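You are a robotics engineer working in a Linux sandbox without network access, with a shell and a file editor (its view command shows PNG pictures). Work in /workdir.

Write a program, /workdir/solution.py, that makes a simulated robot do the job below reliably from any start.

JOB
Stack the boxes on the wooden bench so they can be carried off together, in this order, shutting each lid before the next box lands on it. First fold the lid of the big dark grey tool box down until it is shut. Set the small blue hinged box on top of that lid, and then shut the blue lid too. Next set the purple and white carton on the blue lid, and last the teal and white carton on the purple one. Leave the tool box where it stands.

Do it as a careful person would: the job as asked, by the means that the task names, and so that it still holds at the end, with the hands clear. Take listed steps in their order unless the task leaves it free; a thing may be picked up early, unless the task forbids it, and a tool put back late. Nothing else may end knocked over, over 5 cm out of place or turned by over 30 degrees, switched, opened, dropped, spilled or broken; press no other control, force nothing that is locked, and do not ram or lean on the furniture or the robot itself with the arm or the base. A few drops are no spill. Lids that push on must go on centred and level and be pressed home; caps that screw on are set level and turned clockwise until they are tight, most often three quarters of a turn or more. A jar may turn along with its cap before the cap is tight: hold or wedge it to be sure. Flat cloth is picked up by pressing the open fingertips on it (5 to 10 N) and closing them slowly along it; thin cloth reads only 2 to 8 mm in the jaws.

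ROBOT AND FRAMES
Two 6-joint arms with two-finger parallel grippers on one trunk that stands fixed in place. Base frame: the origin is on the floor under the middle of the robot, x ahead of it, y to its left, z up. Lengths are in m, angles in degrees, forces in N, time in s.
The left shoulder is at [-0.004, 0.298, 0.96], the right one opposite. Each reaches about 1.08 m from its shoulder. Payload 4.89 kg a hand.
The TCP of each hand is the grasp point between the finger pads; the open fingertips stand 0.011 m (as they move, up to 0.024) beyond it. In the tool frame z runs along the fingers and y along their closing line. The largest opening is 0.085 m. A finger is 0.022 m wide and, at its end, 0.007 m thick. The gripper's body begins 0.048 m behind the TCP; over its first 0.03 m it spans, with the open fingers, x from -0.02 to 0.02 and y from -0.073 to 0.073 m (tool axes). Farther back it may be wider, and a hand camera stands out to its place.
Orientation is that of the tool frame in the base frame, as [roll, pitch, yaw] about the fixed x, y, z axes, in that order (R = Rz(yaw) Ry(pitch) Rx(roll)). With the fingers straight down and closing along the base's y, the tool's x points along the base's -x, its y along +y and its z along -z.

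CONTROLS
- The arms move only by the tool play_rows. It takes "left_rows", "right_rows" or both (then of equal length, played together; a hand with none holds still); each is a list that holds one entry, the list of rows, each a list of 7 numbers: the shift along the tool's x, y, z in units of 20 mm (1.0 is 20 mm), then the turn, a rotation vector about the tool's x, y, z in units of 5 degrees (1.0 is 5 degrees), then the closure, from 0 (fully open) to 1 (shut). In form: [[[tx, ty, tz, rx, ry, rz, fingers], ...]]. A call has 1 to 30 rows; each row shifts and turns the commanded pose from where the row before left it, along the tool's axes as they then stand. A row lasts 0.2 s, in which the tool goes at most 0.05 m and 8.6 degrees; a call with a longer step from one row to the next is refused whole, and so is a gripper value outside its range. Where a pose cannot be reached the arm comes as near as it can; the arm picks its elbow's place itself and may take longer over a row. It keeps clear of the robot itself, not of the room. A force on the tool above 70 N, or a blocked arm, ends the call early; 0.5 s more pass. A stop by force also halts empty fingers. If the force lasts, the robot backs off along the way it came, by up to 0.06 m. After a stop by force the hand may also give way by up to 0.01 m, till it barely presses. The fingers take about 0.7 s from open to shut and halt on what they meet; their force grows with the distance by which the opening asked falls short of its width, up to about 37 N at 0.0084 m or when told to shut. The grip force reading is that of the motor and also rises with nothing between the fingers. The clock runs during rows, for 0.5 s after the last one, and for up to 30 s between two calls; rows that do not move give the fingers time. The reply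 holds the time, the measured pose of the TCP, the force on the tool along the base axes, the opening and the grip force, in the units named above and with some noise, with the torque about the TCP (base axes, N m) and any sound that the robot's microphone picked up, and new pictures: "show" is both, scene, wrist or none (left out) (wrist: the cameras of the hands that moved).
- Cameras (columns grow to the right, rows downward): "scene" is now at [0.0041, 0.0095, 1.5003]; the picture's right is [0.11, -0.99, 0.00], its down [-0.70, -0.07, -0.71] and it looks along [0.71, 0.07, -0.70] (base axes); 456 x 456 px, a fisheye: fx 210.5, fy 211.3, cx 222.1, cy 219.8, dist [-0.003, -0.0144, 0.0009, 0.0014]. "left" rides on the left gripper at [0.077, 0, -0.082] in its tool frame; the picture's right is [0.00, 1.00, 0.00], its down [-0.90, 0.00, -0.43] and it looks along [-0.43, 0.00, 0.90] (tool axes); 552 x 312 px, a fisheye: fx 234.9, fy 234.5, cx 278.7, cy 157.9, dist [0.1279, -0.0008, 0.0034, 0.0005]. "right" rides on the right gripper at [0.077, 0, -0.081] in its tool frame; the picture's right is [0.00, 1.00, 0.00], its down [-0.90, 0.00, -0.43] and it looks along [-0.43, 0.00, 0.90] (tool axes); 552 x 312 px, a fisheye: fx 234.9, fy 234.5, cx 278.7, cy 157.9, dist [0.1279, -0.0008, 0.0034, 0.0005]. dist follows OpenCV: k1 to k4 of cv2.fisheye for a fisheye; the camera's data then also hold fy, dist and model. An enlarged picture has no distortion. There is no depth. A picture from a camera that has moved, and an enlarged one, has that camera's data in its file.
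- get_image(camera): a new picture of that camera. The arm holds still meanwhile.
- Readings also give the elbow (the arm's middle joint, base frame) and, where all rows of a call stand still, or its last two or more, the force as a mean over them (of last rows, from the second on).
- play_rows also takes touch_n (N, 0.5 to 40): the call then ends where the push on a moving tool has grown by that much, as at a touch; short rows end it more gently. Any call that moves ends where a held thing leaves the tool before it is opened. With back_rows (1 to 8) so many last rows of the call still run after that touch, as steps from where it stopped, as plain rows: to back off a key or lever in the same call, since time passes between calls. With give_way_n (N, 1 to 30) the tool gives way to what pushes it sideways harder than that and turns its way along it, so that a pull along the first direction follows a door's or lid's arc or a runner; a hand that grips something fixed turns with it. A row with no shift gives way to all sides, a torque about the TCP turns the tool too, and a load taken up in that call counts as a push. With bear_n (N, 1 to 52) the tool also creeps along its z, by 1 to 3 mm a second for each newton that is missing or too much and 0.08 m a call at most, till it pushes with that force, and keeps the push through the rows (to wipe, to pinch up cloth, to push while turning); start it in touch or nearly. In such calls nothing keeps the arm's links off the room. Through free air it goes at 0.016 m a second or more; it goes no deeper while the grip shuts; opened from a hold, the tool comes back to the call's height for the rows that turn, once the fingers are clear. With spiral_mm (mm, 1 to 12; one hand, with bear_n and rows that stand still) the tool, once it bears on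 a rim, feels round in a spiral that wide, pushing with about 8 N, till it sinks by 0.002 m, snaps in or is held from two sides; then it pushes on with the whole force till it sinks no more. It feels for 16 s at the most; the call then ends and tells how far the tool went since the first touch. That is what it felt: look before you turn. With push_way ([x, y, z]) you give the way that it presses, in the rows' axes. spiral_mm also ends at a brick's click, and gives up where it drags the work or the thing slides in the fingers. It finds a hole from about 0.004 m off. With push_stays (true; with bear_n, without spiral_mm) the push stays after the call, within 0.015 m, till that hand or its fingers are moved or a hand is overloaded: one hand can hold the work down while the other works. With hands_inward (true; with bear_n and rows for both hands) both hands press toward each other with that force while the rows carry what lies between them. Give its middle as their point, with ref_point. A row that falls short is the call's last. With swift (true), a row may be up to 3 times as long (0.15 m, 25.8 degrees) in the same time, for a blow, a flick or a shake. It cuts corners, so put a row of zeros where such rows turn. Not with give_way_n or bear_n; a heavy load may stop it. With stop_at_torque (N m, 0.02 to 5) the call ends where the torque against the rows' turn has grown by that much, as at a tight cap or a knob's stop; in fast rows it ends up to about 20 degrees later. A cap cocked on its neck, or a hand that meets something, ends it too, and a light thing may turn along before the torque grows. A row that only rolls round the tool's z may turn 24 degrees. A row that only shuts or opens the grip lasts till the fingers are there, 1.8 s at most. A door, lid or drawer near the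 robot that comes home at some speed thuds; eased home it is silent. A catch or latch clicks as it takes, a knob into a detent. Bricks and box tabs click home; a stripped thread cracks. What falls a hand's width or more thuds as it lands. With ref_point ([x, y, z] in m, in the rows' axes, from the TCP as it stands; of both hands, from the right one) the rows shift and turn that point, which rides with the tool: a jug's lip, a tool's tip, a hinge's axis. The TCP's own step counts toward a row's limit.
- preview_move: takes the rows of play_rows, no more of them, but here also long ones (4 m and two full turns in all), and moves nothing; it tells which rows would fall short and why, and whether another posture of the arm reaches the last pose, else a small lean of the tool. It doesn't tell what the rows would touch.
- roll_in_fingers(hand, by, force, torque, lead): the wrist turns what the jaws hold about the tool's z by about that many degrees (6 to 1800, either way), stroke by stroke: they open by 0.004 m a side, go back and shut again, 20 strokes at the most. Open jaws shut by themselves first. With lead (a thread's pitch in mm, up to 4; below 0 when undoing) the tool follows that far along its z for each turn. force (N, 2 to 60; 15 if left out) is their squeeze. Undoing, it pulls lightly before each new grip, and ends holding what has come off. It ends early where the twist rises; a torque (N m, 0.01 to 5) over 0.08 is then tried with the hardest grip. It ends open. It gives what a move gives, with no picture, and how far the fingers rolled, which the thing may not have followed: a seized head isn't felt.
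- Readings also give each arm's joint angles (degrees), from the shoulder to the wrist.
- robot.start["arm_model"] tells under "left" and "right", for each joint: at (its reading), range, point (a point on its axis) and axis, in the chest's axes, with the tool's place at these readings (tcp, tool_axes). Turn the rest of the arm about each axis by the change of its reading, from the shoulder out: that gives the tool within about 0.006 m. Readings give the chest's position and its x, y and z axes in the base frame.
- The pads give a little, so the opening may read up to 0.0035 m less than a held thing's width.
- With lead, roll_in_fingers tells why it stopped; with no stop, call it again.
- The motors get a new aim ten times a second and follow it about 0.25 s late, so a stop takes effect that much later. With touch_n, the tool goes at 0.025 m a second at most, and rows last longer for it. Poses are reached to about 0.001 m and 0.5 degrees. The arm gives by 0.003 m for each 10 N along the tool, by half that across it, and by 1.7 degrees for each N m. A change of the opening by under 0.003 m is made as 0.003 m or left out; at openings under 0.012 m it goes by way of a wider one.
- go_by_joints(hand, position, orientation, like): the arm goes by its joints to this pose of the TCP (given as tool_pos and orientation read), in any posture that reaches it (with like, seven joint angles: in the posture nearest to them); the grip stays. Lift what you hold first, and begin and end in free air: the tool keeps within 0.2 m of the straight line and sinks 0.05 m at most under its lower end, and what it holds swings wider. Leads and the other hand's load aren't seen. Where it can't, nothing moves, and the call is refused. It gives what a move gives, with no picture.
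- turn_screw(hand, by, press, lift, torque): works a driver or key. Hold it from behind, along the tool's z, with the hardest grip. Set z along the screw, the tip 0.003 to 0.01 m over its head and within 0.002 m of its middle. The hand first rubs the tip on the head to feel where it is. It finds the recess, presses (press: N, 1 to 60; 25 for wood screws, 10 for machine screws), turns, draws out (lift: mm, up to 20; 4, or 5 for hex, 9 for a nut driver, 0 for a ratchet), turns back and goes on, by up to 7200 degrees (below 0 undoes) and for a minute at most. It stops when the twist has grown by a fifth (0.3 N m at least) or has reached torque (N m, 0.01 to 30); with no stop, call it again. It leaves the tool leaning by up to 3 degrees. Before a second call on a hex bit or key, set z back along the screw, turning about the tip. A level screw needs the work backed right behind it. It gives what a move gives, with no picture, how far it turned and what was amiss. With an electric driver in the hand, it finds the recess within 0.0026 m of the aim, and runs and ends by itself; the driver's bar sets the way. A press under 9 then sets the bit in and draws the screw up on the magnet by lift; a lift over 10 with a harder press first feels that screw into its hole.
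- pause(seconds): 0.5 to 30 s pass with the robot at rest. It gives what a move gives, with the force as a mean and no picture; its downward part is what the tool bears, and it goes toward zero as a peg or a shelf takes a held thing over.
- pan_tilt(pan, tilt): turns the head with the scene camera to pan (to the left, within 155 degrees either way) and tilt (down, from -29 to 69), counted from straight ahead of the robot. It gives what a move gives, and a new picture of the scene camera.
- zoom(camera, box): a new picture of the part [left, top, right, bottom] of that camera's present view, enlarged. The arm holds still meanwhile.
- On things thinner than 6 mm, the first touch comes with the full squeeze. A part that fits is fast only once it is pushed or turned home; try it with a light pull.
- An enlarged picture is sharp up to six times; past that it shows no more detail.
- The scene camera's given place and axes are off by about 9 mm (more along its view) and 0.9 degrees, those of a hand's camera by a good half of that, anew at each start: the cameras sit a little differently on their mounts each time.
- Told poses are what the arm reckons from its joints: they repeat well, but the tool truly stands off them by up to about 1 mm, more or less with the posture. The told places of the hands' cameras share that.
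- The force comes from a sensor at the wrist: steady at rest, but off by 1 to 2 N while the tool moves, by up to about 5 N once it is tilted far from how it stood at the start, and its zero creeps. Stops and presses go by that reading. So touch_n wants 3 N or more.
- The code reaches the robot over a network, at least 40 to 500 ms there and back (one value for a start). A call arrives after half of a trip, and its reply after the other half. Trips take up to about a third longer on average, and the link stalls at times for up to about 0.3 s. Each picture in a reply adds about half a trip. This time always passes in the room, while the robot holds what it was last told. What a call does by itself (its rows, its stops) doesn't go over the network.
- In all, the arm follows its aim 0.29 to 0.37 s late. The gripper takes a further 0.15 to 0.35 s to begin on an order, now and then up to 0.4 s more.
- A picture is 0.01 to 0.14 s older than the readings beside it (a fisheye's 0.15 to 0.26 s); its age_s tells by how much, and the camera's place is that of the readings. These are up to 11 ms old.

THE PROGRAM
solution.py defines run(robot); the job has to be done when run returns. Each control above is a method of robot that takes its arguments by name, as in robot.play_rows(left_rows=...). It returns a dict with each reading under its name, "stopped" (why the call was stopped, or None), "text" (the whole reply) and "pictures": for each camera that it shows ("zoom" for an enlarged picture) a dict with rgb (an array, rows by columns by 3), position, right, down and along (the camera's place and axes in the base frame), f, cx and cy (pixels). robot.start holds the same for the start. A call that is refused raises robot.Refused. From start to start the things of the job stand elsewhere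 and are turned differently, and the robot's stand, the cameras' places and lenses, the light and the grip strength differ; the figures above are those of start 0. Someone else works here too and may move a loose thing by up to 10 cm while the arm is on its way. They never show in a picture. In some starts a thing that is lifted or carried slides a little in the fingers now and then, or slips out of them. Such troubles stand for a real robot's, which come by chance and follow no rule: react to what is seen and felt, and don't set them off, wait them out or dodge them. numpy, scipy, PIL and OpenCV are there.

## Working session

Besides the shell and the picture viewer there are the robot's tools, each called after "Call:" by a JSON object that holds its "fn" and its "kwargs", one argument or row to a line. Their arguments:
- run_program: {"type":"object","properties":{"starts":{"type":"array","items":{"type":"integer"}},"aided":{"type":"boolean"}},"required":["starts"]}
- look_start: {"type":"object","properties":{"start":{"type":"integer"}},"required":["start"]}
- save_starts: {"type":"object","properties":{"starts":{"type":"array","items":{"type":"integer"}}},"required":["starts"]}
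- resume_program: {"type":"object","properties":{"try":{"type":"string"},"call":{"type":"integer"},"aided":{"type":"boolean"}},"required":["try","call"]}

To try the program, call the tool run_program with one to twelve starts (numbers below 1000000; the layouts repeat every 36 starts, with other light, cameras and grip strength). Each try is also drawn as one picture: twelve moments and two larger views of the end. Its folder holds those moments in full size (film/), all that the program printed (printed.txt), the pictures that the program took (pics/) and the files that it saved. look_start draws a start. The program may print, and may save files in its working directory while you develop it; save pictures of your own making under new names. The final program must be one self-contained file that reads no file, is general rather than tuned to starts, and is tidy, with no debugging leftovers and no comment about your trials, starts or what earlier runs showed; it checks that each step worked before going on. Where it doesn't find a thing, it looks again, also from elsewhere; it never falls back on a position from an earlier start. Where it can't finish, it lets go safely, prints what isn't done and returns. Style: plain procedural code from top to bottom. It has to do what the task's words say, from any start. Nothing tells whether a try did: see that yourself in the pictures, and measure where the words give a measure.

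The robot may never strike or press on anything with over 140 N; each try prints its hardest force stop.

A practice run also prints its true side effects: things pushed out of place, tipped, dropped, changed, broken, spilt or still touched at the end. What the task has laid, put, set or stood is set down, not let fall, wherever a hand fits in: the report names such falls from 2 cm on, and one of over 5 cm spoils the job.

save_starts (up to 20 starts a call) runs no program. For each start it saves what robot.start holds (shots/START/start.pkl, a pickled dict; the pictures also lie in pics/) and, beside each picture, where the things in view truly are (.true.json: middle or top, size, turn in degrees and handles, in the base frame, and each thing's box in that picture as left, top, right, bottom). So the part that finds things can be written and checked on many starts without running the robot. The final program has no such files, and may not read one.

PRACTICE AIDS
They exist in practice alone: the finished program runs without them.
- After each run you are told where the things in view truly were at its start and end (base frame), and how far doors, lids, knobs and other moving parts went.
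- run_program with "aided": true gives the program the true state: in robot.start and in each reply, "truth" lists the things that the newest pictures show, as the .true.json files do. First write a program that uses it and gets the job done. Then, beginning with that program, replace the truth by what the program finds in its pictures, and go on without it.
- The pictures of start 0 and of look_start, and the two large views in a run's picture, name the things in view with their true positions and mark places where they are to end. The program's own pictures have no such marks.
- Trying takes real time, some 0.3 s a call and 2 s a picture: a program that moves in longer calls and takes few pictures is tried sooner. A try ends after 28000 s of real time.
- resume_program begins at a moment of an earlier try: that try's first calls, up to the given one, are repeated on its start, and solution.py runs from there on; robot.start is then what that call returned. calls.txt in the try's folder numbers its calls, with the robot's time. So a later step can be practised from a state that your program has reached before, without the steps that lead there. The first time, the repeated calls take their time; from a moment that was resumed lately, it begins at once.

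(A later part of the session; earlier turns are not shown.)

```bash
cd /workdir && mkdir -p src && cat > src/10_head.py <<'EOF'
"""Shut the tool box and stack the blue hinged box, the purple carton and the teal carton on it."""
import numpy as np
import cv2
from scipy.optimize import least_squares
from scipy.spatial.transform import Rotation

UP = np.array([0.0, 0.0, 1.0])
SIDE = {'left': 1.0, 'right': -1.0}
BENCH_Z = 0.9

# Arm and hand (m).
SHOULDER = np.array([0.06, 0.42, 0.96])
UPPER_ARM, FOREARM, WRIST_SIDE, WRIST_LINK, HAND = 0.425, 0.392, 0.134, 0.1, 0.242
OPEN = 0.085


class Unfinished(Exception):
    """A step of the job cannot be done."""


# ---------------------------------------------------------------- geometry

def turn(axis, degrees):
    """Rotation matrix about the x, y or z axis."""
    c, s = np.cos(np.radians(degrees)), np.sin(np.radians(degrees))
    return np.array({'x': [[1, 0, 0], [0, c, -s], [0, s, c]],
                     'y': [[c, 0, s], [0, 1, 0], [-s, 0, c]],
                     'z': [[c, -s, 0], [s, c, 0], [0, 0, 1]]}[axis])


def spin(vector):
    """Rotation matrix of a rotation vector."""
    return cv2.Rodrigues(np.array(vector, float))[0]


def unit(v):
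    return np.array(v, float) / np.linalg.norm(v)


def pose(p, R=np.eye(3)):
    T = np.eye(4)
    T[:3, :3], T[:3, 3] = R, p
    return T


def inverse(T):
    return pose(-T[:3, :3].T @ T[:3, 3], T[:3, :3].T)


def apply(T, points):
    return np.asarray(points, float) @ T[:3, :3].T + T[:3, 3]


def shifted(T, shift):
    return pose(T[:3, 3] + shift, T[:3, :3])


def backed(T, distance):
    """The tool pose drawn back along its fingers."""
    return shifted(T, -distance * T[:3, 2])


def yaw_of(T):
    return np.degrees(np.arctan2(T[1, 0], T[0, 0]))


def wrap(degrees):
    return (degrees + 180) % 360 - 180


def difference(A, B):
    """Distance (m) and angle (degrees) between two poses."""
    cosine = (np.trace(A[:3, :3].T @ B[:3, :3]) - 1) / 2
    return np.linalg.norm(A[:3, 3] - B[:3, 3]), np.degrees(np.arccos(np.clip(cosine, -1, 1)))


def pointing(heading=0.0, lean=0.0, roll=0.0):
    """Tool axes: fingers down, leant toward the heading, then rolled about themselves."""
    return turn('z', heading) @ turn('y', 180 - lean) @ turn('z', roll)


def between(A, B, step, degrees=7.5):
    """Evenly spaced poses after A up to B."""
    distance, angle = difference(A, B)
    n = max(1, int(np.ceil(max(distance / step, angle / degrees))))
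    vector = Rotation.from_matrix(A[:3, :3].T @ B[:3, :3]).as_rotvec()
    return [pose(A[:3, 3] + (B[:3, 3] - A[:3, 3]) * k / n, A[:3, :3] @ spin(vector * k / n))
            for k in range(1, n + 1)]


def through(poses, step, degrees=7.5):
    return [T for A, B in zip(poses, poses[1:]) for T in between(A, B, step, degrees)]

EOF
cat > src/20_arm.py <<'EOF'

# ---------------------------------------------------------------- arm model

def arm_frames(hand, q):
    """Tool pose and link points for joint angles in degrees."""
    s = SIDE[hand]
    heading, upper, lower = np.radians([-s * q[0], q[1], q[1] + q[2]])
    pitch, swing, roll = np.radians([q[3] - q[1] - q[2], q[4], s * q[5]])
    ahead = np.array([np.cos(heading), np.sin(heading), 0])
    left = np.array([-ahead[1], ahead[0], 0])
    shoulder = SHOULDER * [1, s, 1]
    elbow = shoulder + UPPER_ARM * (np.sin(upper) * ahead + np.cos(upper) * UP)
    wrist1 = elbow + FOREARM * (np.sin(lower) * ahead + np.cos(lower) * UP)
    link = np.cos(pitch) * ahead + np.sin(pitch) * UP
    wrist2 = wrist1 - s * WRIST_SIDE * left
    wrist3 = wrist2 + WRIST_LINK * link
    across = np.sin(pitch) * ahead - np.cos(pitch) * UP
    z = np.sin(swing) * across - s * np.cos(swing) * left
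    third = np.sin(swing) * left + s * np.cos(swing) * across
    x = -np.cos(roll) * link + np.sin(roll) * third
    y = -np.sin(roll) * link - np.cos(roll) * third
    tool = pose(wrist3 + HAND * z, np.column_stack([x, -y, z]))
    return tool, (elbow, wrist1, wrist2, wrist3, link, z, s * left)


def joints_for(hand, T, least_bend=16.0):
    """Joint angles for a tool pose with the elbow up, or None where it is out of easy reach."""
    s = SIDE[hand]
    z = T[:3, 2]
    wrist = T[:3, 3] - HAND * z - SHOULDER * [1, s, 1]
    radius = np.hypot(wrist[0], wrist[1])
    if radius < 0.2:
        return None
    heading = np.arctan2(wrist[1], wrist[0]) + s * np.arcsin(WRIST_SIDE / radius)
    c, n = np.cos(heading), np.sin(heading)
    z_ahead, z_left = c * z[0] + n * z[1], c * z[1] - n * z[0]
    pitch = np.arctan2(z_ahead, -z[2])
    link = np.array([c * np.cos(pitch), n * np.cos(pitch), np.sin(pitch)])
    wrist = wrist - WRIST_LINK * link
    out, high = c * wrist[0] + n * wrist[1], wrist[2]
    cosine = (out ** 2 + high ** 2 - UPPER_ARM ** 2 - FOREARM ** 2) / (2 * UPPER_ARM * FOREARM)
    if not -0.85 < cosine < np.cos(np.radians(least_bend)) or abs(z_left) > 0.9:
        return None
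    bend = np.arccos(cosine)
    upper = np.arctan2(out, high) - np.arctan2(FOREARM * np.sin(bend), UPPER_ARM + FOREARM * cosine)
    roll = s * np.arctan2(-link @ T[:3, 1], -link @ T[:3, 0])
    q = np.degrees([-s * heading, upper, bend, pitch + upper + bend, np.arccos(-s * z_left), roll])
    return q if abs(q[5]) < 170 and q[3] < 265 else None


def tip_ahead(width):
    """How far the fingertips stand beyond the TCP at this opening."""
    sine = width / 2 / 0.057 - 0.087
    return 0.011 + 0.057 * (np.sqrt(1 - sine ** 2) - 0.7524)


def finger_balls(width):
    """Balls (x, y, z, radius in the tool frame) that cover the two pads."""
    tip = tip_ahead(width)
    return np.array([[x, s * (width / 2 + r), tip - back, r]
                     for s in (1, -1) for x in (-0.007, 0.007)
                     for back, r in ((0.004, 0.004), (0.017, 0.005), (0.03, 0.007))])


def body_balls(width):
    """Balls that cover the finger links, the gripper's body and its camera."""
    links = [[x, s * (width / 2 + 0.012), tip_ahead(width) - 0.047, 0.012]
             for s in (1, -1) for x in (-0.008, 0.008)]
    span = 0.028 + 0.33 * width
    palm = [[0, y * span, -0.066, 0.021] for y in (-1, -0.5, 0, 0.5, 1)]
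    knuckles = [[0, s * 0.045, -0.092, 0.022] for s in (1, -1)]
    trunk = [[0, 0, z, 0.042] for z in (-0.112, -0.14, -0.17, -0.2)]
    camera = [[0.083, 0, -0.095, 0.024], [0.06, 0, -0.125, 0.016]]
    return np.array(links + palm + knuckles + trunk + camera)


def arm_balls(hand, q):
    elbow, wrist1, wrist2, wrist3, link, z, outward = arm_frames(hand, q)[1]
    balls = [[*(elbow + (wrist1 - elbow) * k), 0.046] for k in (0.2, 0.35, 0.5, 0.65, 0.8)]
    balls += [[*p, 0.054] for p in (wrist1 + 0.02 * outward, wrist1 - 0.04 * outward, wrist2 - 0.025 * link,
                                    wrist2 + 0.03 * link, wrist3, wrist3 - 0.025 * z)]
    return np.array(balls + [[*elbow, 0.07]])


def block(T, low, high):
    """An obstacle: the box from corner low to corner high in the frame T."""
    low, high = np.array(low, float), np.array(high, float)
    return inverse(T @ pose((low + high) / 2)), (high - low) / 2


def gap(balls, blocks, T=np.eye(4)):
    """The smallest distance from the balls, given in the frame T, to the blocks."""
    least = 1.0
    for into, half in blocks:
        outside = np.abs(apply(into @ T, balls[:, :3])) - half
        distance = np.linalg.norm(np.maximum(outside, 0), axis=1) + np.minimum(outside.max(axis=1), 0)
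        least = min(least, (distance - balls[:, 3]).min())
    return least


def clearance(hand, poses, width, blocks, touched=(), load=None):
    """The smallest gap along the poses, or -1 where the arm cannot follow them.

    The pads may meet the touched blocks; load is a set of balls that rides with the tool.
    """
    least, before = 1.0, None
    pads, body = finger_balls(width), body_balls(width)
    if load is not None:
        pads = np.vstack([pads, load])
    everything = list(blocks) + list(touched)
    for T in poses:
        q = joints_for(hand, T)
        if q is None or (before is not None and np.abs(q - before).max() > 90):
            return -1.0
        before = q
        least = min(least, gap(pads, blocks, T), gap(body, everything, T), gap(arm_balls(hand, q), everything) - 0.008)
        if least < -0.01:
            break
    return least

EOF
cat > src/30_move.py <<'EOF'

# ---------------------------------------------------------------- moving

def measured(state, hand):
    reply = state['reply']
    R = Rotation.from_euler('xyz', reply[hand + '_orientation'], degrees=True).as_matrix()
    return pose(reply[hand + '_tool_pos'], R)


def opening(state, hand):
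    return state['reply'][hand + '_grip_width']


def force(state, hand):
    return np.array(state['reply'][hand + '_ft_force'])


def play(state, hand, poses, widths=None, **options):
    """Play one row for each pose. Returns why the move was stopped, or None."""
    widths = np.broadcast_to(state['width'][hand] if widths is None else widths, len(poses))
    for first in range(0, len(poses), 30):
        rows, A = [], state['aim'][hand]
        for B, width in zip(poses[first:first + 30], widths[first:first + 30]):
            step = inverse(A) @ B
            vector = Rotation.from_matrix(step[:3, :3]).as_rotvec(degrees=True)
            closure = np.clip(1 - width / OPEN, 0, 1)
            rows.append([float(v) for v in (*(step[:3, 3] / 0.02), *(vector / 5), closure)])
            A, state['width'][hand] = B, float(width)
        reply = state['reply'] = state['robot'].play_rows(**{hand + '_rows': [rows]}, **options)
        state['heard'] += ' '.join(line for line in reply['text'].split('\n') if line.startswith('heard'))
        state['aim'][hand] = measured(state, hand) if reply['stopped'] else A
        if reply['stopped']:
            return reply['stopped']
    return None


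def slide(state, hand, *goals, step=0.02, **options):
    """Move in straight lines through the goals."""
    return play(state, hand, through([state['aim'][hand], *goals], step), **options)


def rest(state, hand, width=None, rows=3):
    """Hold still, with the fingers going to the width; the force reading is then a mean."""
    return play(state, hand, [state['aim'][hand]] * rows, width)


def settle(state, hand):
    """In free air, take up any difference between the aim and where the tool stands."""
    aim, now = state['aim'][hand], measured(state, hand)
    distance, angle = difference(aim, now)
    if distance > 0.002 or angle > 1.0:
        state['aim'][hand] = now
        slide(state, hand, aim)


def joint_path(hand, corners, step=0.04):
    """Tool poses along straight lines in joint space."""
    poses = []
    for a, b in zip(corners, corners[1:]):
        n = max(1, int(np.abs(b - a).max() / 6) + 1)
        poses += [arm_frames(hand, a + (b - a) * k / n)[0] for k in range(1, n + 1)]
    return through([arm_frames(hand, corners[0])[0]] + poses, step)


def find_path(hand, start, goal, width, blocks):
    """Poses that take the empty hand clear of the blocks from start to goal, or None."""
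    a, b = joints_for(hand, start, 2.0), joints_for(hand, goal)
    if a is None or b is None:
        return None
    wanted = min(0.035, *(clearance(hand, [T], width, blocks) - 0.002 for T in (start, goal)))
    chance = np.random.default_rng(0)
    for attempt in range(300):
        corners = [a, b]
        if attempt:
            draw = min(1.0, 0.2 + attempt / 40)
            shares = [chance.random()] if attempt % 2 else [0.25 * chance.random(), 1 - 0.25 * chance.random()]
            corners[1:1] = [a + (b - a) * share + draw * chance.normal([0, -22, 12, -5, 0, 0], [10, 12, 15, 15, 8, 0])
                            for share in shares]
        poses = joint_path(hand, corners)
        if clearance(hand, poses[:-1], width, blocks) >= wanted:
            return poses[:-1] + [goal]
    return None


def travel(state, hand, goal, width=OPEN):
    """Take the empty hand to the goal, round all that is known to stand in the room."""
    widest = max(width, opening(state, hand))
    path = find_path(hand, state['aim'][hand], goal, widest, obstacles(state, hand))
    if path is None:
        raise Unfinished('the %s hand finds no clear way' % hand)
    stopped = play(state, hand, through([state['aim'][hand]] + path, 0.045, 8.2), width)
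    if stopped:
        raise Unfinished('the %s hand was stopped on its way (%s)' % (hand, stopped))
    settle(state, hand)


def park(state, hand):
    """Put the hand aside, out of the head camera's view of the bench."""
    travel(state, hand, pose([0.42, 0.66 * SIDE[hand], 1.33], pointing()))

EOF
cat > dev/dbg.py <<'EOF'

import pickle, os
def truth(r):
    return {t['name']:t for t in r.get('truth',[])}
def new_state(robot):
    state={'robot':robot,'reply':robot.start,'heard':'','aim':{},'width':{}}
    for h in SIDE:
        state['aim'][h]=measured(state,h); state['width'][h]=OPEN if opening(state,h)>0.08 else opening(state,h)
    return state
def say(state,hand,tag='',names=('tool box','second tool box lid')):
    r=state['reply']; T=truth(r)
    info=[(T[n]['now'] if 'now' in T[n] else (T[n]['centre'],T[n]['yaw'],T[n]['tilt'])) for n in names if n in T]
    print(tag,r['time'],'err',np.round((measured(state,hand)-state['aim'][hand])[:3,3]*1000,1),'F',r[hand+'_ft_force'],'T',r[hand+'_ft_torque'],'w',r[hand+'_grip_width'],r[hand+'_grasp_force'],info,state['heard'],(r['stopped'] or '')[:60])
    state['heard']=''
EOF
cat > /tmp/t.py <<'EOF'
import pickle
for f in ['10_head','20_arm','30_move']: exec(open(f'/workdir/src/{f}.py').read())
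np.set_printoptions(precision=2,suppress=True)
for h,p,o,q in [('left',[0.3732,0.104,1.3662],[-179.9,0,180],[27.7,0.2,55.1,55.4,90.0,27.7]),('right',[0.3565,-0.1536,1.3648],[180,-0.1,179.9],[22.3,-6.2,61.3,55.0,90.0,22.4]),('right',[0.8209,-0.2713,1.1994],[178.7,-83.9,69.9],[-17.8,30.7,82.2,144.2,7.1,121.4]),('left',[0.8778,0.164,1.2493],[105,0,90.1],[11.6,31.3,74.7,180.7,101.3,-87.0]),('right',[0.5998,-0.3501,1.3507],[179.8,19.9,-179.8],[-8.3,-1.2,67.2,85.6,86.9,-8.0])]:
    T=pose(p,Rotation.from_euler('xyz',o,degrees=True).as_matrix())
    print(joints_for(h,T),q,difference(arm_frames(h,np.array(q))[0],T))
print(pointing())
EOF
python3 /tmp/t.py
```

```text
[27.68  0.22 55.09 55.35 89.91 27.68] [27.7, 0.2, 55.1, 55.4, 90.0, 27.7] (np.float64(0.00023518954063911316), np.float64(55.40016621784559))
[22.27 -6.17 61.24 54.98 89.96 22.37] [22.3, -6.2, 61.3, 55.0, 90.0, 22.4] (np.float64(0.0002967421502820836), np.float64(44.799982720776335))
None [-17.8, 30.7, 82.2, 144.2, 7.1, 121.4] (np.float64(0.00012488624116722697), np.float64(117.25288293333085))
[ 11.58  31.23  74.75 180.68 101.27 -86.94] [11.6, 31.3, 74.7, 180.7, 101.3, -87.0] (np.float64(0.0005505919757733043), np.float64(173.93263210372047))
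[-8.29 -1.27 67.23 85.63 86.92 -7.99] [-8.3, -1.2, 67.2, 85.6, 86.9, -8.0] (np.float64(0.0006167241171063893), np.float64(16.004635544957946))
[[-1.  0.  0.]
 [ 0.  1.  0.]
 [-0.  0. -1.]]
```

```bash
cd /workdir && python3 - <<'EOF'
s=open('src/20_arm.py').read()
s=s.replace("""    x = -np.cos(roll) * link + np.sin(roll) * third
    y = -np.sin(roll) * link - np.cos(roll) * third
    tool = pose(wrist3 + HAND * z, np.column_stack([x, -y, z]))""","""    x = -np.cos(roll) * link - np.sin(roll) * third
    tool = pose(wrist3 + HAND * z, np.column_stack([x, np.cross(z, x), z]))""")
open('src/20_arm.py','w').write(s)
EOF
python3 /tmp/t.py | cut -c1-160
cat > dev/e7.py <<'EOF'
def obstacles(state,hand): return [block(np.eye(4),[0.52,-1,0],[1.5,1.5,0.9])]
HINGE=np.array([0.106,0,0.124])
def run(robot):
    state=new_state(robot); hand='left'
    robot.pan_tilt(pan=0,tilt=35)
    piv=np.array(truth(robot.start)['second tool box lid']['pivot'])+[0,0.062,0]
    def U(a): a=np.radians(a); return np.array([-np.cos(a),0,np.sin(a)])
    def N(a): a=np.radians(a); return np.array([np.sin(a),0,np.cos(a)])
    def P(a,u,n=0): return piv+u*U(a)+n*N(a)
    D=0.014; TH=0.004; RIM=0.2075
    def at(a,t,w=None,d=D,u=RIM):
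        R=pointing(0,t,-90); m=np.radians(180-t-a)
        up=-R[:,1] if R[2,1]<0 else R[:,1]
        ww=TH*np.cos(m)+d*max(0,np.sin(m)) if w is None else w
        return pose(P(a,u)+up*ww/2+R[:,2]*(d-tip_ahead(ww)),R)
    T=at(105,78)
    travel(state,hand,backed(T,0.1),0.04)
    slide(state,hand,T,step=0.015); rest(state,hand); say(state,hand,'at')
    rest(state,hand,0,5); say(state,hand,'pinch')
    prev=(105,78)
    for a,t in [(95,83),(85,88),(75,90),(65,90),(55,90)]:
        play(state,hand,[at(*(np.array(prev)+(np.array([a,t])-prev)*k/4)) for k in range(1,5)]); prev=(a,t)
        say(state,hand,'a%d'%a)
    for t,w in [(90,0.014),(85,0.018),(78,0.025),(70,0.035),(62,0.05),(60,0.065),(60,0.085)]:
        play(state,hand,through([state['aim'][hand],at(55,t,w)],0.004),w); say(state,hand,'open %d %.3f'%(t,w))
    for a,t in [(45,58),(30,55),(20,52),(12,50),(7,50)]:
        slide(state,hand,at(a,t,0.085,u=RIM+0.004*(a<40)),step=0.008); say(state,hand,'a%d'%a)
    T=state['aim'][hand]
    for dx in [0.004,0.008,0.012,0.016,0.02,0.04]:
        slide(state,hand,shifted(T,[-dx,0,0]),step=0.003); say(state,hand,'out')
EOF
cat src/10* src/20* src/30* dev/dbg.py dev/e7.py > solution.py
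```

```text
[27.68  0.22 55.09 55.35 89.91 27.68] [27.7, 0.2, 55.1, 55.4, 90.0, 27.7] (np.float64(0.00023518954063911316), np.float64(0.10345606360716608))
[22.27 -6.17 61.24 54.98 89.96 22.37] [22.3, -6.2, 61.3, 55.0, 90.0, 22.4] (np.float64(0.0002967421502820836), np.float64(0.038846865497651))
None [-17.8, 30.7, 82.2, 144.2, 7.1, 121.4] (np.float64(0.00012488624116722697), np.float64(0.11408571261069765))
[ 11.58  31.23  74.75 180.68 101.27 -86.94] [11.6, 31.3, 74.7, 180.7, 101.3, -87.0] (np.float64(0.0005505919757733043), np.float64(0.06757404824209086))
[-8.29 -1.27 67.23 85.63 86.92 -7.99] [-8.3, -1.2, 67.2, 85.6, 86.9, -8.0] (np.float64(0.0006167241171063893), np.float64(0.07277440548213134))
[[-1.  0.  0.]
 [ 0.  1.  0.]
 [-0.  0. -1.]]
```

Call:
{"fn": "run_program", "kwargs": {
  "starts": [31],
  "aided": true
}}

```text
start 31: the program ran to its end; ended at 50 s after 28 calls; force stops 0; side effects: none; picture: runs/009_start31/film.png
truly, at the start (base frame, m): second tool box lid middle [0.853, 0.1, 1.117], turned to 105.0 degrees (shut 0.0, open 105.0); lunch box middle [0.739, -0.427, 0.921], turned 132.0 degrees; lunch box lid middle [0.656, -0.502, 1.01], turned to 105.0 degrees (shut 0.0, open 105.0); staple carton middle [0.623, 0.621, 0.922], turned -172.0 degrees; anchor carton middle [0.921, 0.38, 0.922], turned 113.0 degrees
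truly, at the end (base frame, m): second tool box lid middle [0.658, 0.1, 1.071], turned to 2.3 degrees (shut 0.0, open 105.0); lunch box middle [0.739, -0.427, 0.921], turned 132.0 degrees; lunch box lid middle [0.656, -0.502, 1.01], turned to 105.0 degrees (shut 0.0, open 105.0); staple carton middle [0.623, 0.621, 0.922], turned -172.0 degrees; anchor carton middle [0.921, 0.38, 0.922], turned 113.0 degrees; tool box middle [0.657, 0.1, 0.962], turned -90.0 degrees
truly, parts that move: second tool box lid turns from 0 (shut) to 105 (open) degrees: 105 at the start, 2.3 to 105 on the way, 2.3 at the end; lunch box lid turns from 0 (shut) to 105 (open) degrees: 105 at the start, 105 to 105 on the way, 105 at the end; key blank drawer slides from 0 (shut) to 160 (open) mm: -0 at the start, -0 to -0 on the way, -0 at the end; cord cleat drawer slides from 0 (shut) to 160 (open) mm: 0 at the start, 0 to 0 on the way, 0 at the end; mending plate drawer slides from 0 (shut) to 160 (open) mm: -0 at the start, -0 to -0 on the way, -0 at the end
55 21.4 err [-4.  -0.2  8.7] F [-7.7, 4.1, 11.4] T [0.12, -1.07, -0.47] w 0.0077 24.5 [([0.658, 0.1, 0.962], -90.0, 0), 60.9]  
open 90 0.014 23.2 err [-3.  -0.2  3.4] F [-6.6, 4.1, 6.1] T [0.05, -0.7, -0.41] w 0.0164 4.6 [([0.658, 0.1, 0.962], -90.0, 0), 61.2]  
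open 85 0.018 24.9 err [-2.2 -0.2  2.6] F [-5.3, 4.1, 3.7] T [0.0, -0.71, -0.47] w 0.0195 3.9 [([0.658, 0.1, 0.962], -90.0, 0), 62.0]  
open 78 0.025 26.2 err [-1.   0.3  0.6] F [-2.4, 3.1, -0.9] T [-0.09, -0.46, -0.5] w 0.0251 1.0 [([0.658, 0.1, 0.962], -90.0, 0), 63.3]  
open 70 0.035 27.4 err [ 0.2  0.3 -0.3] F [-2.1, 2.2, -3.5] T [-0.18, -0.48, -0.35] w 0.0353 0.9 [([0.658, 0.1, 0.962], -90.0, 0), 57.3]  
open 62 0.050 28.9 err [ 0.2 -0.1 -0.1] F [-2.2, 2.9, -3.2] T [-0.23, -0.43, -0.38] w 0.0505 0.8 [([0.657, 0.1, 0.962], -90.0, 0), 58.0]  
open 60 0.065 30.3 err [-0.1 -0.2 -0. ] F [-2.7, 2.7, -3.6] T [-0.23, -0.57, -0.36] w 0.0657 0.1 [([0.657, 0.1, 0.962], -90.0, 0), 58.1]  
open 60 0.085 32.0 err [-0.1  0.2  0.2] F [-2.5, 2.9, -2.6] T [-0.24, -0.46, -0.37] w 0.0853 0.0 [([0.657, 0.1, 0.962], -90.0, 0), 58.1]  
a45 33.8 err [ 0.2 -0.3 -0.6] F [-2.1, 2.2, -2.3] T [-0.2, -0.31, -0.29] w 0.0853 0.0 [([0.657, 0.1, 0.962], -90.0, 0), 47.9]  
a30 36.1 err [ 0.2  0.  -0.5] F [-1.9, 2.2, -3.2] T [-0.18, -0.39, -0.25] w 0.0853 0.2 [([0.657, 0.1, 0.962], -90.0, 0), 32.8]  
a20 37.9 err [-0.4 -0.3 -0.4] F [-2.2, 2.5, -2.5] T [-0.22, -0.3, -0.25] w 0.0853 0.1 [([0.657, 0.1, 0.962], -90.0, 0), 23.1]  
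a12 39.6 err [-0.8 -0.1 -0.3] F [-4.9, 2.8, -2.9] T [-0.25, -0.37, -0.28] w 0.0853 0.2 [([0.658, 0.1, 0.962], -90.0, 0), 15.3]  
a7 41.0 err [-1.3 -0.3 -0.7] F [-5.1, 2.3, -2.6] T [-0.19, -0.28, -0.17] w 0.0853 0.2 [([0.658, 0.1, 0.962], -90.0, 0), 10.2]  
out 42.3 err [-0.1 -0.4 -0.8] F [-1.4, 1.9, -3.7] T [-0.23, -0.35, -0.21] w 0.0853 0.1 [([0.658, 0.1, 0.962], -90.0, 0), 9.6]  
out 43.5 err [ 0.2  0.  -1.4] F [-2.0, 2.5, -3.7] T [-0.15, -0.38, -0.23] w 0.0853 0.1 [([0.658, 0.1, 0.962], -90.0, 0), 8.8]  
out 44.8 err [-0.5  0.1 -1. ] F [-1.9, 1.4, -3.2] T [-0.1, -0.34, -0.16] w 0.0853 0.1 [([0.658, 0.1, 0.962], -90.0, 0), 7.9]  
out 46.0 err [-0.1  0.2 -1. ] F [-2.3, 2.1, -3.4] T [-0.18, -0.37, -0.21] w 0.0853 0.1 [([0.658, 0.1, 0.962], -90.0, 0), 7.2]  
out 47.3 err [ 0.1  0.1 -0.8] F [-2.2, 2.3, -3.4] T [-0.23, -0.37, -0.25] w 0.0853 0.1 [([0.658, 0.1, 0.962], -90.0, 0), 6.5]  
out 49.5 err [0.  0.3 0.1] F [-1.7, 2.2, -0.8] T [-0.21, -0.27, -0.25] w 0.0853 0.1 [([0.657, 0.1, 0.962], -90.0, 0), 2.3]
```

```bash
cd /workdir && ls && cat src/10_head.py && cat src/20_arm.py
```

```text
dev
pics
runs
shots
solution.py
src
start0
"""Shut the tool box and stack the blue hinged box, the purple carton and the teal carton on it."""
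import numpy as np
import cv2
from scipy.optimize import least_squares
from scipy.spatial.transform import Rotation

UP = np.array([0.0, 0.0, 1.0])
SIDE = {'left': 1.0, 'right': -1.0}
BENCH_Z = 0.9

# Arm and hand (m).
SHOULDER = np.array([0.06, 0.42, 0.96])
UPPER_ARM, FOREARM, WRIST_SIDE, WRIST_LINK, HAND = 0.425, 0.392, 0.134, 0.1, 0.242
OPEN = 0.085


class Unfinished(Exception):
    """A step of the job cannot be done."""


# ---------------------------------------------------------------- geometry

def turn(axis, degrees):
    """Rotation matrix about the x, y or z axis."""
    c, s = np.cos(np.radians(degrees)), np.sin(np.radians(degrees))
    return np.array({'x': [[1, 0, 0], [0, c, -s], [0, s, c]],
                     'y': [[c, 0, s], [0, 1, 0], [-s, 0, c]],
                     'z': [[c, -s, 0], [s, c, 0], [0, 0, 1]]}[axis])


def spin(vector):
    """Rotation matrix of a rotation vector."""
    return cv2.Rodrigues(np.array(vector, float))[0]


def unit(v):
    return np.array(v, float) / np.linalg.norm(v)


def pose(p, R=np.eye(3)):
    T = np.eye(4)
    T[:3, :3], T[:3, 3] = R, p
    return T


def inverse(T):
    return pose(-T[:3, :3].T @ T[:3, 3], T[:3, :3].T)


def apply(T, points):
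    return np.asarray(points, float) @ T[:3, :3].T + T[:3, 3]


def shifted(T, shift):
    return pose(T[:3, 3] + shift, T[:3, :3])


def backed(T, distance):
    """The tool pose drawn back along its fingers."""
    return shifted(T, -distance * T[:3, 2])


def yaw_of(T):
    return np.degrees(np.arctan2(T[1, 0], T[0, 0]))


def wrap(degrees):
    return (degrees + 180) % 360 - 180


def difference(A, B):
    """Distance (m) and angle (degrees) between two poses."""
    cosine = (np.trace(A[:3, :3].T @ B[:3, :3]) - 1) / 2
    return np.linalg.norm(A[:3, 3] - B[:3, 3]), np.degrees(np.arccos(np.clip(cosine, -1, 1)))


def pointing(heading=0.0, lean=0.0, roll=0.0):
    """Tool axes: fingers down, leant toward the heading, then rolled about themselves."""
    return turn('z', heading) @ turn('y', 180 - lean) @ turn('z', roll)


def between(A, B, step, degrees=7.5):
    """Evenly spaced poses after A up to B."""
    distance, angle = difference(A, B)
    n = max(1, int(np.ceil(max(distance / step, angle / degrees))))
    vector = Rotation.from_matrix(A[:3, :3].T @ B[:3, :3]).as_rotvec()
    return [pose(A[:3, 3] + (B[:3, 3] - A[:3, 3]) * k / n, A[:3, :3] @ spin(vector * k / n))
            for k in range(1, n + 1)]


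def through(poses, step, degrees=7.5):
    return [T for A, B in zip(poses, poses[1:]) for T in between(A, B, step, degrees)]


# ---------------------------------------------------------------- arm model

def arm_frames(hand, q):
    """Tool pose and link points for joint angles in degrees."""
    s = SIDE[hand]
    heading, upper, lower = np.radians([-s * q[0], q[1], q[1] + q[2]])
    pitch, swing, roll = np.radians([q[3] - q[1] - q[2], q[4], s * q[5]])
    ahead = np.array([np.cos(heading), np.sin(heading), 0])
    left = np.array([-ahead[1], ahead[0], 0])
    shoulder = SHOULDER * [1, s, 1]
    elbow = shoulder + UPPER_ARM * (np.sin(upper) * ahead + np.cos(upper) * UP)
    wrist1 = elbow + FOREARM * (np.sin(lower) * ahead + np.cos(lower) * UP)
    link = np.cos(pitch) * ahead + np.sin(pitch) * UP
    wrist2 = wrist1 - s * WRIST_SIDE * left
    wrist3 = wrist2 + WRIST_LINK * link
    across = np.sin(pitch) * ahead - np.cos(pitch) * UP
    z = np.sin(swing) * across - s * np.cos(swing) * left
    third = np.sin(swing) * left + s * np.cos(swing) * across
    x = -np.cos(roll) * link - np.sin(roll) * third
    tool = pose(wrist3 + HAND * z, np.column_stack([x, np.cross(z, x), z]))
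    return tool, (elbow, wrist1, wrist2, wrist3, link, z, s * left)


def joints_for(hand, T, least_bend=16.0):
    """Joint angles for a tool pose with the elbow up, or None where it is out of easy reach."""
    s = SIDE[hand]
    z = T[:3, 2]
    wrist = T[:3, 3] - HAND * z - SHOULDER * [1, s, 1]
    radius = np.hypot(wrist[0], wrist[1])
    if radius < 0.2:
        return None
    heading = np.arctan2(wrist[1], wrist[0]) + s * np.arcsin(WRIST_SIDE / radius)
    c, n = np.cos(heading), np.sin(heading)
    z_ahead, z_left = c * z[0] + n * z[1], c * z[1] - n * z[0]
    pitch = np.arctan2(z_ahead, -z[2])
    link = np.array([c * np.cos(pitch), n * np.cos(pitch), np.sin(pitch)])
    wrist = wrist - WRIST_LINK * link
    out, high = c * wrist[0] + n * wrist[1], wrist[2]
    cosine = (out ** 2 + high ** 2 - UPPER_ARM ** 2 - FOREARM ** 2) / (2 * UPPER_ARM * FOREARM)
    if not -0.85 < cosine < np.cos(np.radians(least_bend)) or abs(z_left) > 0.9:
        return None
    bend = np.arccos(cosine)
    upper = np.arctan2(out, high) - np.arctan2(FOREARM * np.sin(bend), UPPER_ARM + FOREARM * cosine)
    roll = s * np.arctan2(-link @ T[:3, 1], -link @ T[:3, 0])
    q = np.degrees([-s * heading, upper, bend, pitch + upper + bend, np.arccos(-s * z_left), roll])
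    return q if abs(q[5]) < 170 and q[3] < 265 else None


def tip_ahead(width):
    """How far the fingertips stand beyond the TCP at this opening."""
    sine = width / 2 / 0.057 - 0.087
    return 0.011 + 0.057 * (np.sqrt(1 - sine ** 2) - 0.7524)


def finger_balls(width):
    """Balls (x, y, z, radius in the tool frame) that cover the two pads."""
    tip = tip_ahead(width)
    return np.array([[x, s * (width / 2 + r), tip - back, r]
                     for s in (1, -1) for x in (-0.007, 0.007)
                     for back, r in ((0.004, 0.004), (0.017, 0.005), (0.03, 0.007))])


def body_balls(width):
    """Balls that cover the finger links, the gripper's body and its camera."""
    links = [[x, s * (width / 2 + 0.012), tip_ahead(width) - 0.047, 0.012]
             for s in (1, -1) for x in (-0.008, 0.008)]
    span = 0.028 + 0.33 * width
    palm = [[0, y * span, -0.066, 0.021] for y in (-1, -0.5, 0, 0.5, 1)]
    knuckles = [[0, s * 0.045, -0.092, 0.022] for s in (1, -1)]
    trunk = [[0, 0, z, 0.042] for z in (-0.112, -0.14, -0.17, -0.2)]
    camera = [[0.083, 0, -0.095, 0.024], [0.06, 0, -0.125, 0.016]]
    return np.array(links + palm + knuckles + trunk + camera)


def arm_balls(hand, q):
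    elbow, wrist1, wrist2, wrist3, link, z, outward = arm_frames(hand, q)[1]
    balls = [[*(elbow + (wrist1 - elbow) * k), 0.046] for k in (0.2, 0.35, 0.5, 0.65, 0.8)]
    balls += [[*p, 0.054] for p in (wrist1 + 0.02 * outward, wrist1 - 0.04 * outward, wrist2 - 0.025 * link,
                                    wrist2 + 0.03 * link, wrist3, wrist3 - 0.025 * z)]
    return np.array(balls + [[*elbow, 0.07]])


def block(T, low, high):
    """An obstacle: the box from corner low to corner high in the frame T."""
    low, high = np.array(low, float), np.array(high, float)
    return inverse(T @ pose((low + high) / 2)), (high - low) / 2


def gap(balls, blocks, T=np.eye(4)):
    """The smallest distance from the balls, given in the frame T, to the blocks."""
    least = 1.0
    for into, half in blocks:
        outside = np.abs(apply(into @ T, balls[:, :3])) - half
        distance = np.linalg.norm(np.maximum(outside, 0), axis=1) + np.minimum(outside.max(axis=1), 0)
        least = min(least, (distance - balls[:, 3]).min())
    return least


def clearance(hand, poses, width, blocks, touched=(), load=None):
    """The smallest gap along the poses, or -1 where the arm cannot follow them.

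    The pads may meet the touched blocks; load is a set of balls that rides with the tool.
    """
    least, before = 1.0, None
    pads, body = finger_balls(width), body_balls(width)
    if load is not None:
        pads = np.vstack([pads, load])
    everything = list(blocks) + list(touched)
    for T in poses:
        q = joints_for(hand, T)
        if q is None or (before is not None and np.abs(q - before).max() > 90):
            return -1.0
        before = q
        least = min(least, gap(pads, blocks, T), gap(body, everything, T), gap(arm_balls(hand, q), everything) - 0.008)
        if least < -0.01:
            break
    return least
```

```bash
cd /workdir && cat src/30_move.py && cat dev/dbg.py && cat dev/e7.py && cat dev/base.py dev/viz.py
```

```text
# ---------------------------------------------------------------- moving

def measured(state, hand):
    reply = state['reply']
    R = Rotation.from_euler('xyz', reply[hand + '_orientation'], degrees=True).as_matrix()
    return pose(reply[hand + '_tool_pos'], R)


def opening(state, hand):
    return state['reply'][hand + '_grip_width']


def force(state, hand):
    return np.array(state['reply'][hand + '_ft_force'])


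def play(state, hand, poses, widths=None, **options):
    """Play one row for each pose. Returns why the move was stopped, or None."""
    widths = np.broadcast_to(state['width'][hand] if widths is None else widths, len(poses))
    for first in range(0, len(poses), 30):
        rows, A = [], state['aim'][hand]
        for B, width in zip(poses[first:first + 30], widths[first:first + 30]):
            step = inverse(A) @ B
            vector = Rotation.from_matrix(step[:3, :3]).as_rotvec(degrees=True)
            closure = np.clip(1 - width / OPEN, 0, 1)
            rows.append([float(v) for v in (*(step[:3, 3] / 0.02), *(vector / 5), closure)])
            A, state['width'][hand] = B, float(width)
        reply = state['reply'] = state['robot'].play_rows(**{hand + '_rows': [rows]}, **options)
        state['heard'] += ' '.join(line for line in reply['text'].split('\n') if line.startswith('heard'))
        state['aim'][hand] = measured(state, hand) if reply['stopped'] else A
        if reply['stopped']:
            return reply['stopped']
    return None


def slide(state, hand, *goals, step=0.02, **options):
    """Move in straight lines through the goals."""
    return play(state, hand, through([state['aim'][hand], *goals], step), **options)


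def rest(state, hand, width=None, rows=3):
    """Hold still, with the fingers going to the width; the force reading is then a mean."""
    return play(state, hand, [state['aim'][hand]] * rows, width)


def settle(state, hand):
    """In free air, take up any difference between the aim and where the tool stands."""
    aim, now = state['aim'][hand], measured(state, hand)
    distance, angle = difference(aim, now)
    if distance > 0.002 or angle > 1.0:
        state['aim'][hand] = now
        slide(state, hand, aim)


def joint_path(hand, corners, step=0.04):
    """Tool poses along straight lines in joint space."""
    poses = []
    for a, b in zip(corners, corners[1:]):
        n = max(1, int(np.abs(b - a).max() / 6) + 1)
        poses += [arm_frames(hand, a + (b - a) * k / n)[0] for k in range(1, n + 1)]
    return through([arm_frames(hand, corners[0])[0]] + poses, step)


def find_path(hand, start, goal, width, blocks):
    """Poses that take the empty hand clear of the blocks from start to goal, or None."""
    a, b = joints_for(hand, start, 2.0), joints_for(hand, goal)
    if a is None or b is None:
        return None
    wanted = min(0.035, *(clearance(hand, [T], width, blocks) - 0.002 for T in (start, goal)))
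    chance = np.random.default_rng(0)
    for attempt in range(300):
        corners = [a, b]
        if attempt:
            draw = min(1.0, 0.2 + attempt / 40)
            shares = [chance.random()] if attempt % 2 else [0.25 * chance.random(), 1 - 0.25 * chance.random()]
            corners[1:1] = [a + (b - a) * share + draw * chance.normal([0, -22, 12, -5, 0, 0], [10, 12, 15, 15, 8, 0])
                            for share in shares]
        poses = joint_path(hand, corners)
        if clearance(hand, poses[:-1], width, blocks) >= wanted:
            return poses[:-1] + [goal]
    return None


def travel(state, hand, goal, width=OPEN):
    """Take the empty hand to the goal, round all that is known to stand in the room."""
    widest = max(width, opening(state, hand))
    path = find_path(hand, state['aim'][hand], goal, widest, obstacles(state, hand))
    if path is None:
        raise Unfinished('the %s hand finds no clear way' % hand)
    stopped = play(state, hand, through([state['aim'][hand]] + path, 0.045, 8.2), width)
    if stopped:
        raise Unfinished('the %s hand was stopped on its way (%s)' % (hand, stopped))
    settle(state, hand)


def park(state, hand):
    """Put the hand aside, out of the head camera's view of the bench."""
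    travel(state, hand, pose([0.42, 0.66 * SIDE[hand], 1.33], pointing()))


import pickle, os
def truth(r):
    return {t['name']:t for t in r.get('truth',[])}
def new_state(robot):
    state={'robot':robot,'reply':robot.start,'heard':'','aim':{},'width':{}}
    for h in SIDE:
        state['aim'][h]=measured(state,h); state['width'][h]=OPEN if opening(state,h)>0.08 else opening(state,h)
    return state
def say(state,hand,tag='',names=('tool box','second tool box lid')):
    r=state['reply']; T=truth(r)
    info=[(T[n]['now'] if 'now' in T[n] else (T[n]['centre'],T[n]['yaw'],T[n]['tilt'])) for n in names if n in T]
    print(tag,r['time'],'err',np.round((measured(state,hand)-state['aim'][hand])[:3,3]*1000,1),'F',r[hand+'_ft_force'],'T',r[hand+'_ft_torque'],'w',r[hand+'_grip_width'],r[hand+'_grasp_force'],info,state['heard'],(r['stopped'] or '')[:60])
    state['heard']=''
def obstacles(state,hand): return [block(np.eye(4),[0.52,-1,0],[1.5,1.5,0.9])]
HINGE=np.array([0.106,0,0.124])
def run(robot):
    state=new_state(robot); hand='left'
    robot.pan_tilt(pan=0,tilt=35)
    piv=np.array(truth(robot.start)['second tool box lid']['pivot'])+[0,0.062,0]
    def U(a): a=np.radians(a); return np.array([-np.cos(a),0,np.sin(a)])
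    def N(a): a=np.radians(a); return np.array([np.sin(a),0,np.cos(a)])
    def P(a,u,n=0): return piv+u*U(a)+n*N(a)
    D=0.014; TH=0.004; RIM=0.2075
    def at(a,t,w=None,d=D,u=RIM):
        R=pointing(0,t,-90); m=np.radians(180-t-a)
        up=-R[:,1] if R[2,1]<0 else R[:,1]
        ww=TH*np.cos(m)+d*max(0,np.sin(m)) if w is None else w
        return pose(P(a,u)+up*ww/2+R[:,2]*(d-tip_ahead(ww)),R)
    T=at(105,78)
    travel(state,hand,backed(T,0.1),0.04)
    slide(state,hand,T,step=0.015); rest(state,hand); say(state,hand,'at')
    rest(state,hand,0,5); say(state,hand,'pinch')
    prev=(105,78)
    for a,t in [(95,83),(85,88),(75,90),(65,90),(55,90)]:
        play(state,hand,[at(*(np.array(prev)+(np.array([a,t])-prev)*k/4)) for k in range(1,5)]); prev=(a,t)
        say(state,hand,'a%d'%a)
    for t,w in [(90,0.014),(85,0.018),(78,0.025),(70,0.035),(62,0.05),(60,0.065),(60,0.085)]:
        play(state,hand,through([state['aim'][hand],at(55,t,w)],0.004),w); say(state,hand,'open %d %.3f'%(t,w))
    for a,t in [(45,58),(30,55),(20,52),(12,50),(7,50)]:
        slide(state,hand,at(a,t,0.085,u=RIM+0.004*(a<40)),step=0.008); say(state,hand,'a%d'%a)
    T=state['aim'][hand]
    for dx in [0.004,0.008,0.012,0.016,0.02,0.04]:
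        slide(state,hand,shifted(T,[-dx,0,0]),step=0.003); say(state,hand,'out')
import numpy as np, cv2, pickle, os
from scipy.spatial.transform import Rotation as Rot

def pose_of(r, hand):
    return np.array(r[hand+'_tool_pos']), Rot.from_euler('xyz', r[hand+'_orientation'], degrees=True).as_matrix()

def closure(w):
    return float(np.clip(1 - w/0.085, 0, 1))

def rows_through(p, R, way, grip, step=0.04, turn=7.5):
    rows=[]
    for w in way:
        p1,R1=w[0],w[1]
        g=w[2] if len(w)>2 else grip
        rv=Rot.from_matrix(R.T@R1).as_rotvec()
        n=max(1,int(np.ceil(max(np.linalg.norm(p1-p)/step, np.degrees(np.linalg.norm(rv))/turn))))
        dp=(p1-p)/n
        dR=Rot.from_rotvec(rv/n).as_matrix()
        for i in range(n):
            rows.append([*map(float,(R.T@dp)/0.02), *map(float,np.degrees(rv/n)/5), g])
            R=R@dR
        p,R=p1,R1
    return rows

def frame(z, y):
    z=np.array(z,float); z/=np.linalg.norm(z)
    y=np.array(y,float); y-=z*(y@z); y/=np.linalg.norm(y)
    return np.column_stack([np.cross(y,z),y,z])

def Ry(d): return Rot.from_euler('y',d,degrees=True).as_matrix()
def Rz(d): return Rot.from_euler('z',d,degrees=True).as_matrix()
DOWN=frame([0,0,-1],[0,1,0])

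class S: pass
def go(robot, hand, way, grip, step=0.04, turn=7.5, **kw):
    p,R=pose_of(S.last,hand)
    rows=rows_through(p,R,way,grip,step,turn)
    for i in range(0,len(rows),30):
        S.last=robot.play_rows(**{hand+'_rows':[rows[i:i+30]]},**kw)
        if S.last['stopped']: break
    r=S.last
    print(hand[0],r['time'],'err',np.round((r[hand+'_tool_pos']-way[-1][0])*1000,1),'F',r[hand+'_ft_force'],'T',r[hand+'_ft_torque'],'w',r[hand+'_grip_width'],r[hand+'_grasp_force'],r['stopped'] or '')
    extra=[l for l in r['text'].split('\n') if not l.startswith(('time','left','right','chest','head'))]
    if extra: print('   TEXT',extra)
    return r

def project(cam, P):
    P=np.atleast_2d(P)-cam['position']
    x,y,z=P@cam['right'],P@cam['down'],P@cam['along']
    fy=cam.get('fy',cam['f'])
    if cam.get('model')=='fisheye':
        r=np.hypot(x,y)+1e-12; th=np.arctan2(r,z); k=cam['dist']
        td=th*(1+k[0]*th**2+k[1]*th**4+k[2]*th**6+k[3]*th**8)
        return np.column_stack([cam['cx']+cam['f']*td*x/r, cam['cy']+fy*td*y/r])
    return np.column_stack([cam['cx']+cam['f']*x/z, cam['cy']+fy*y/z])
def truth(r):
    return {t['name']:t for t in (r['truth']['things'] if isinstance(r['truth'],dict) else r['truth'])}
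import json
from PIL import Image, ImageDraw
def load(f):
    c=json.load(open(f.replace('.png','.json')))
    c={k:(np.array(v) if isinstance(v,list) else v) for k,v in c.items()}
    c['rgb']=np.array(Image.open(f).convert('RGB')); return c
def draw(cam, lines, scale=1.5, col=(255,0,0), im=None):
    if im is None: im=Image.fromarray(cam['rgb']).resize((int(cam['rgb'].shape[1]*scale),int(cam['rgb'].shape[0]*scale)),Image.LANCZOS)
    d=ImageDraw.Draw(im)
    for L in lines:
        L=np.array(L); L=np.vstack([np.linspace(a,b,6) for a,b in zip(L[:-1],L[1:])])
        uv=(project(cam,L)+0.5)*scale-0.5
        d.line([tuple(x) for x in uv],fill=col,width=1)
    return im
def ray(cam,u,v):
    x=(u-cam['cx'])/cam['f']; y=(v-cam['cy'])/cam.get('fy',cam['f'])
    if cam.get('model')=='fisheye':
        x,y=cv2.fisheye.undistortPoints(np.array([[[x,y]]],float),np.eye(3),cam['dist'])[0,0]
    return cam['along']+x*cam['right']+y*cam['down']
def hit(cam,u,v,axis,val):
    d=ray(cam,u,v); return cam['position']+d*(val-cam['position'][axis])/d[axis]
```

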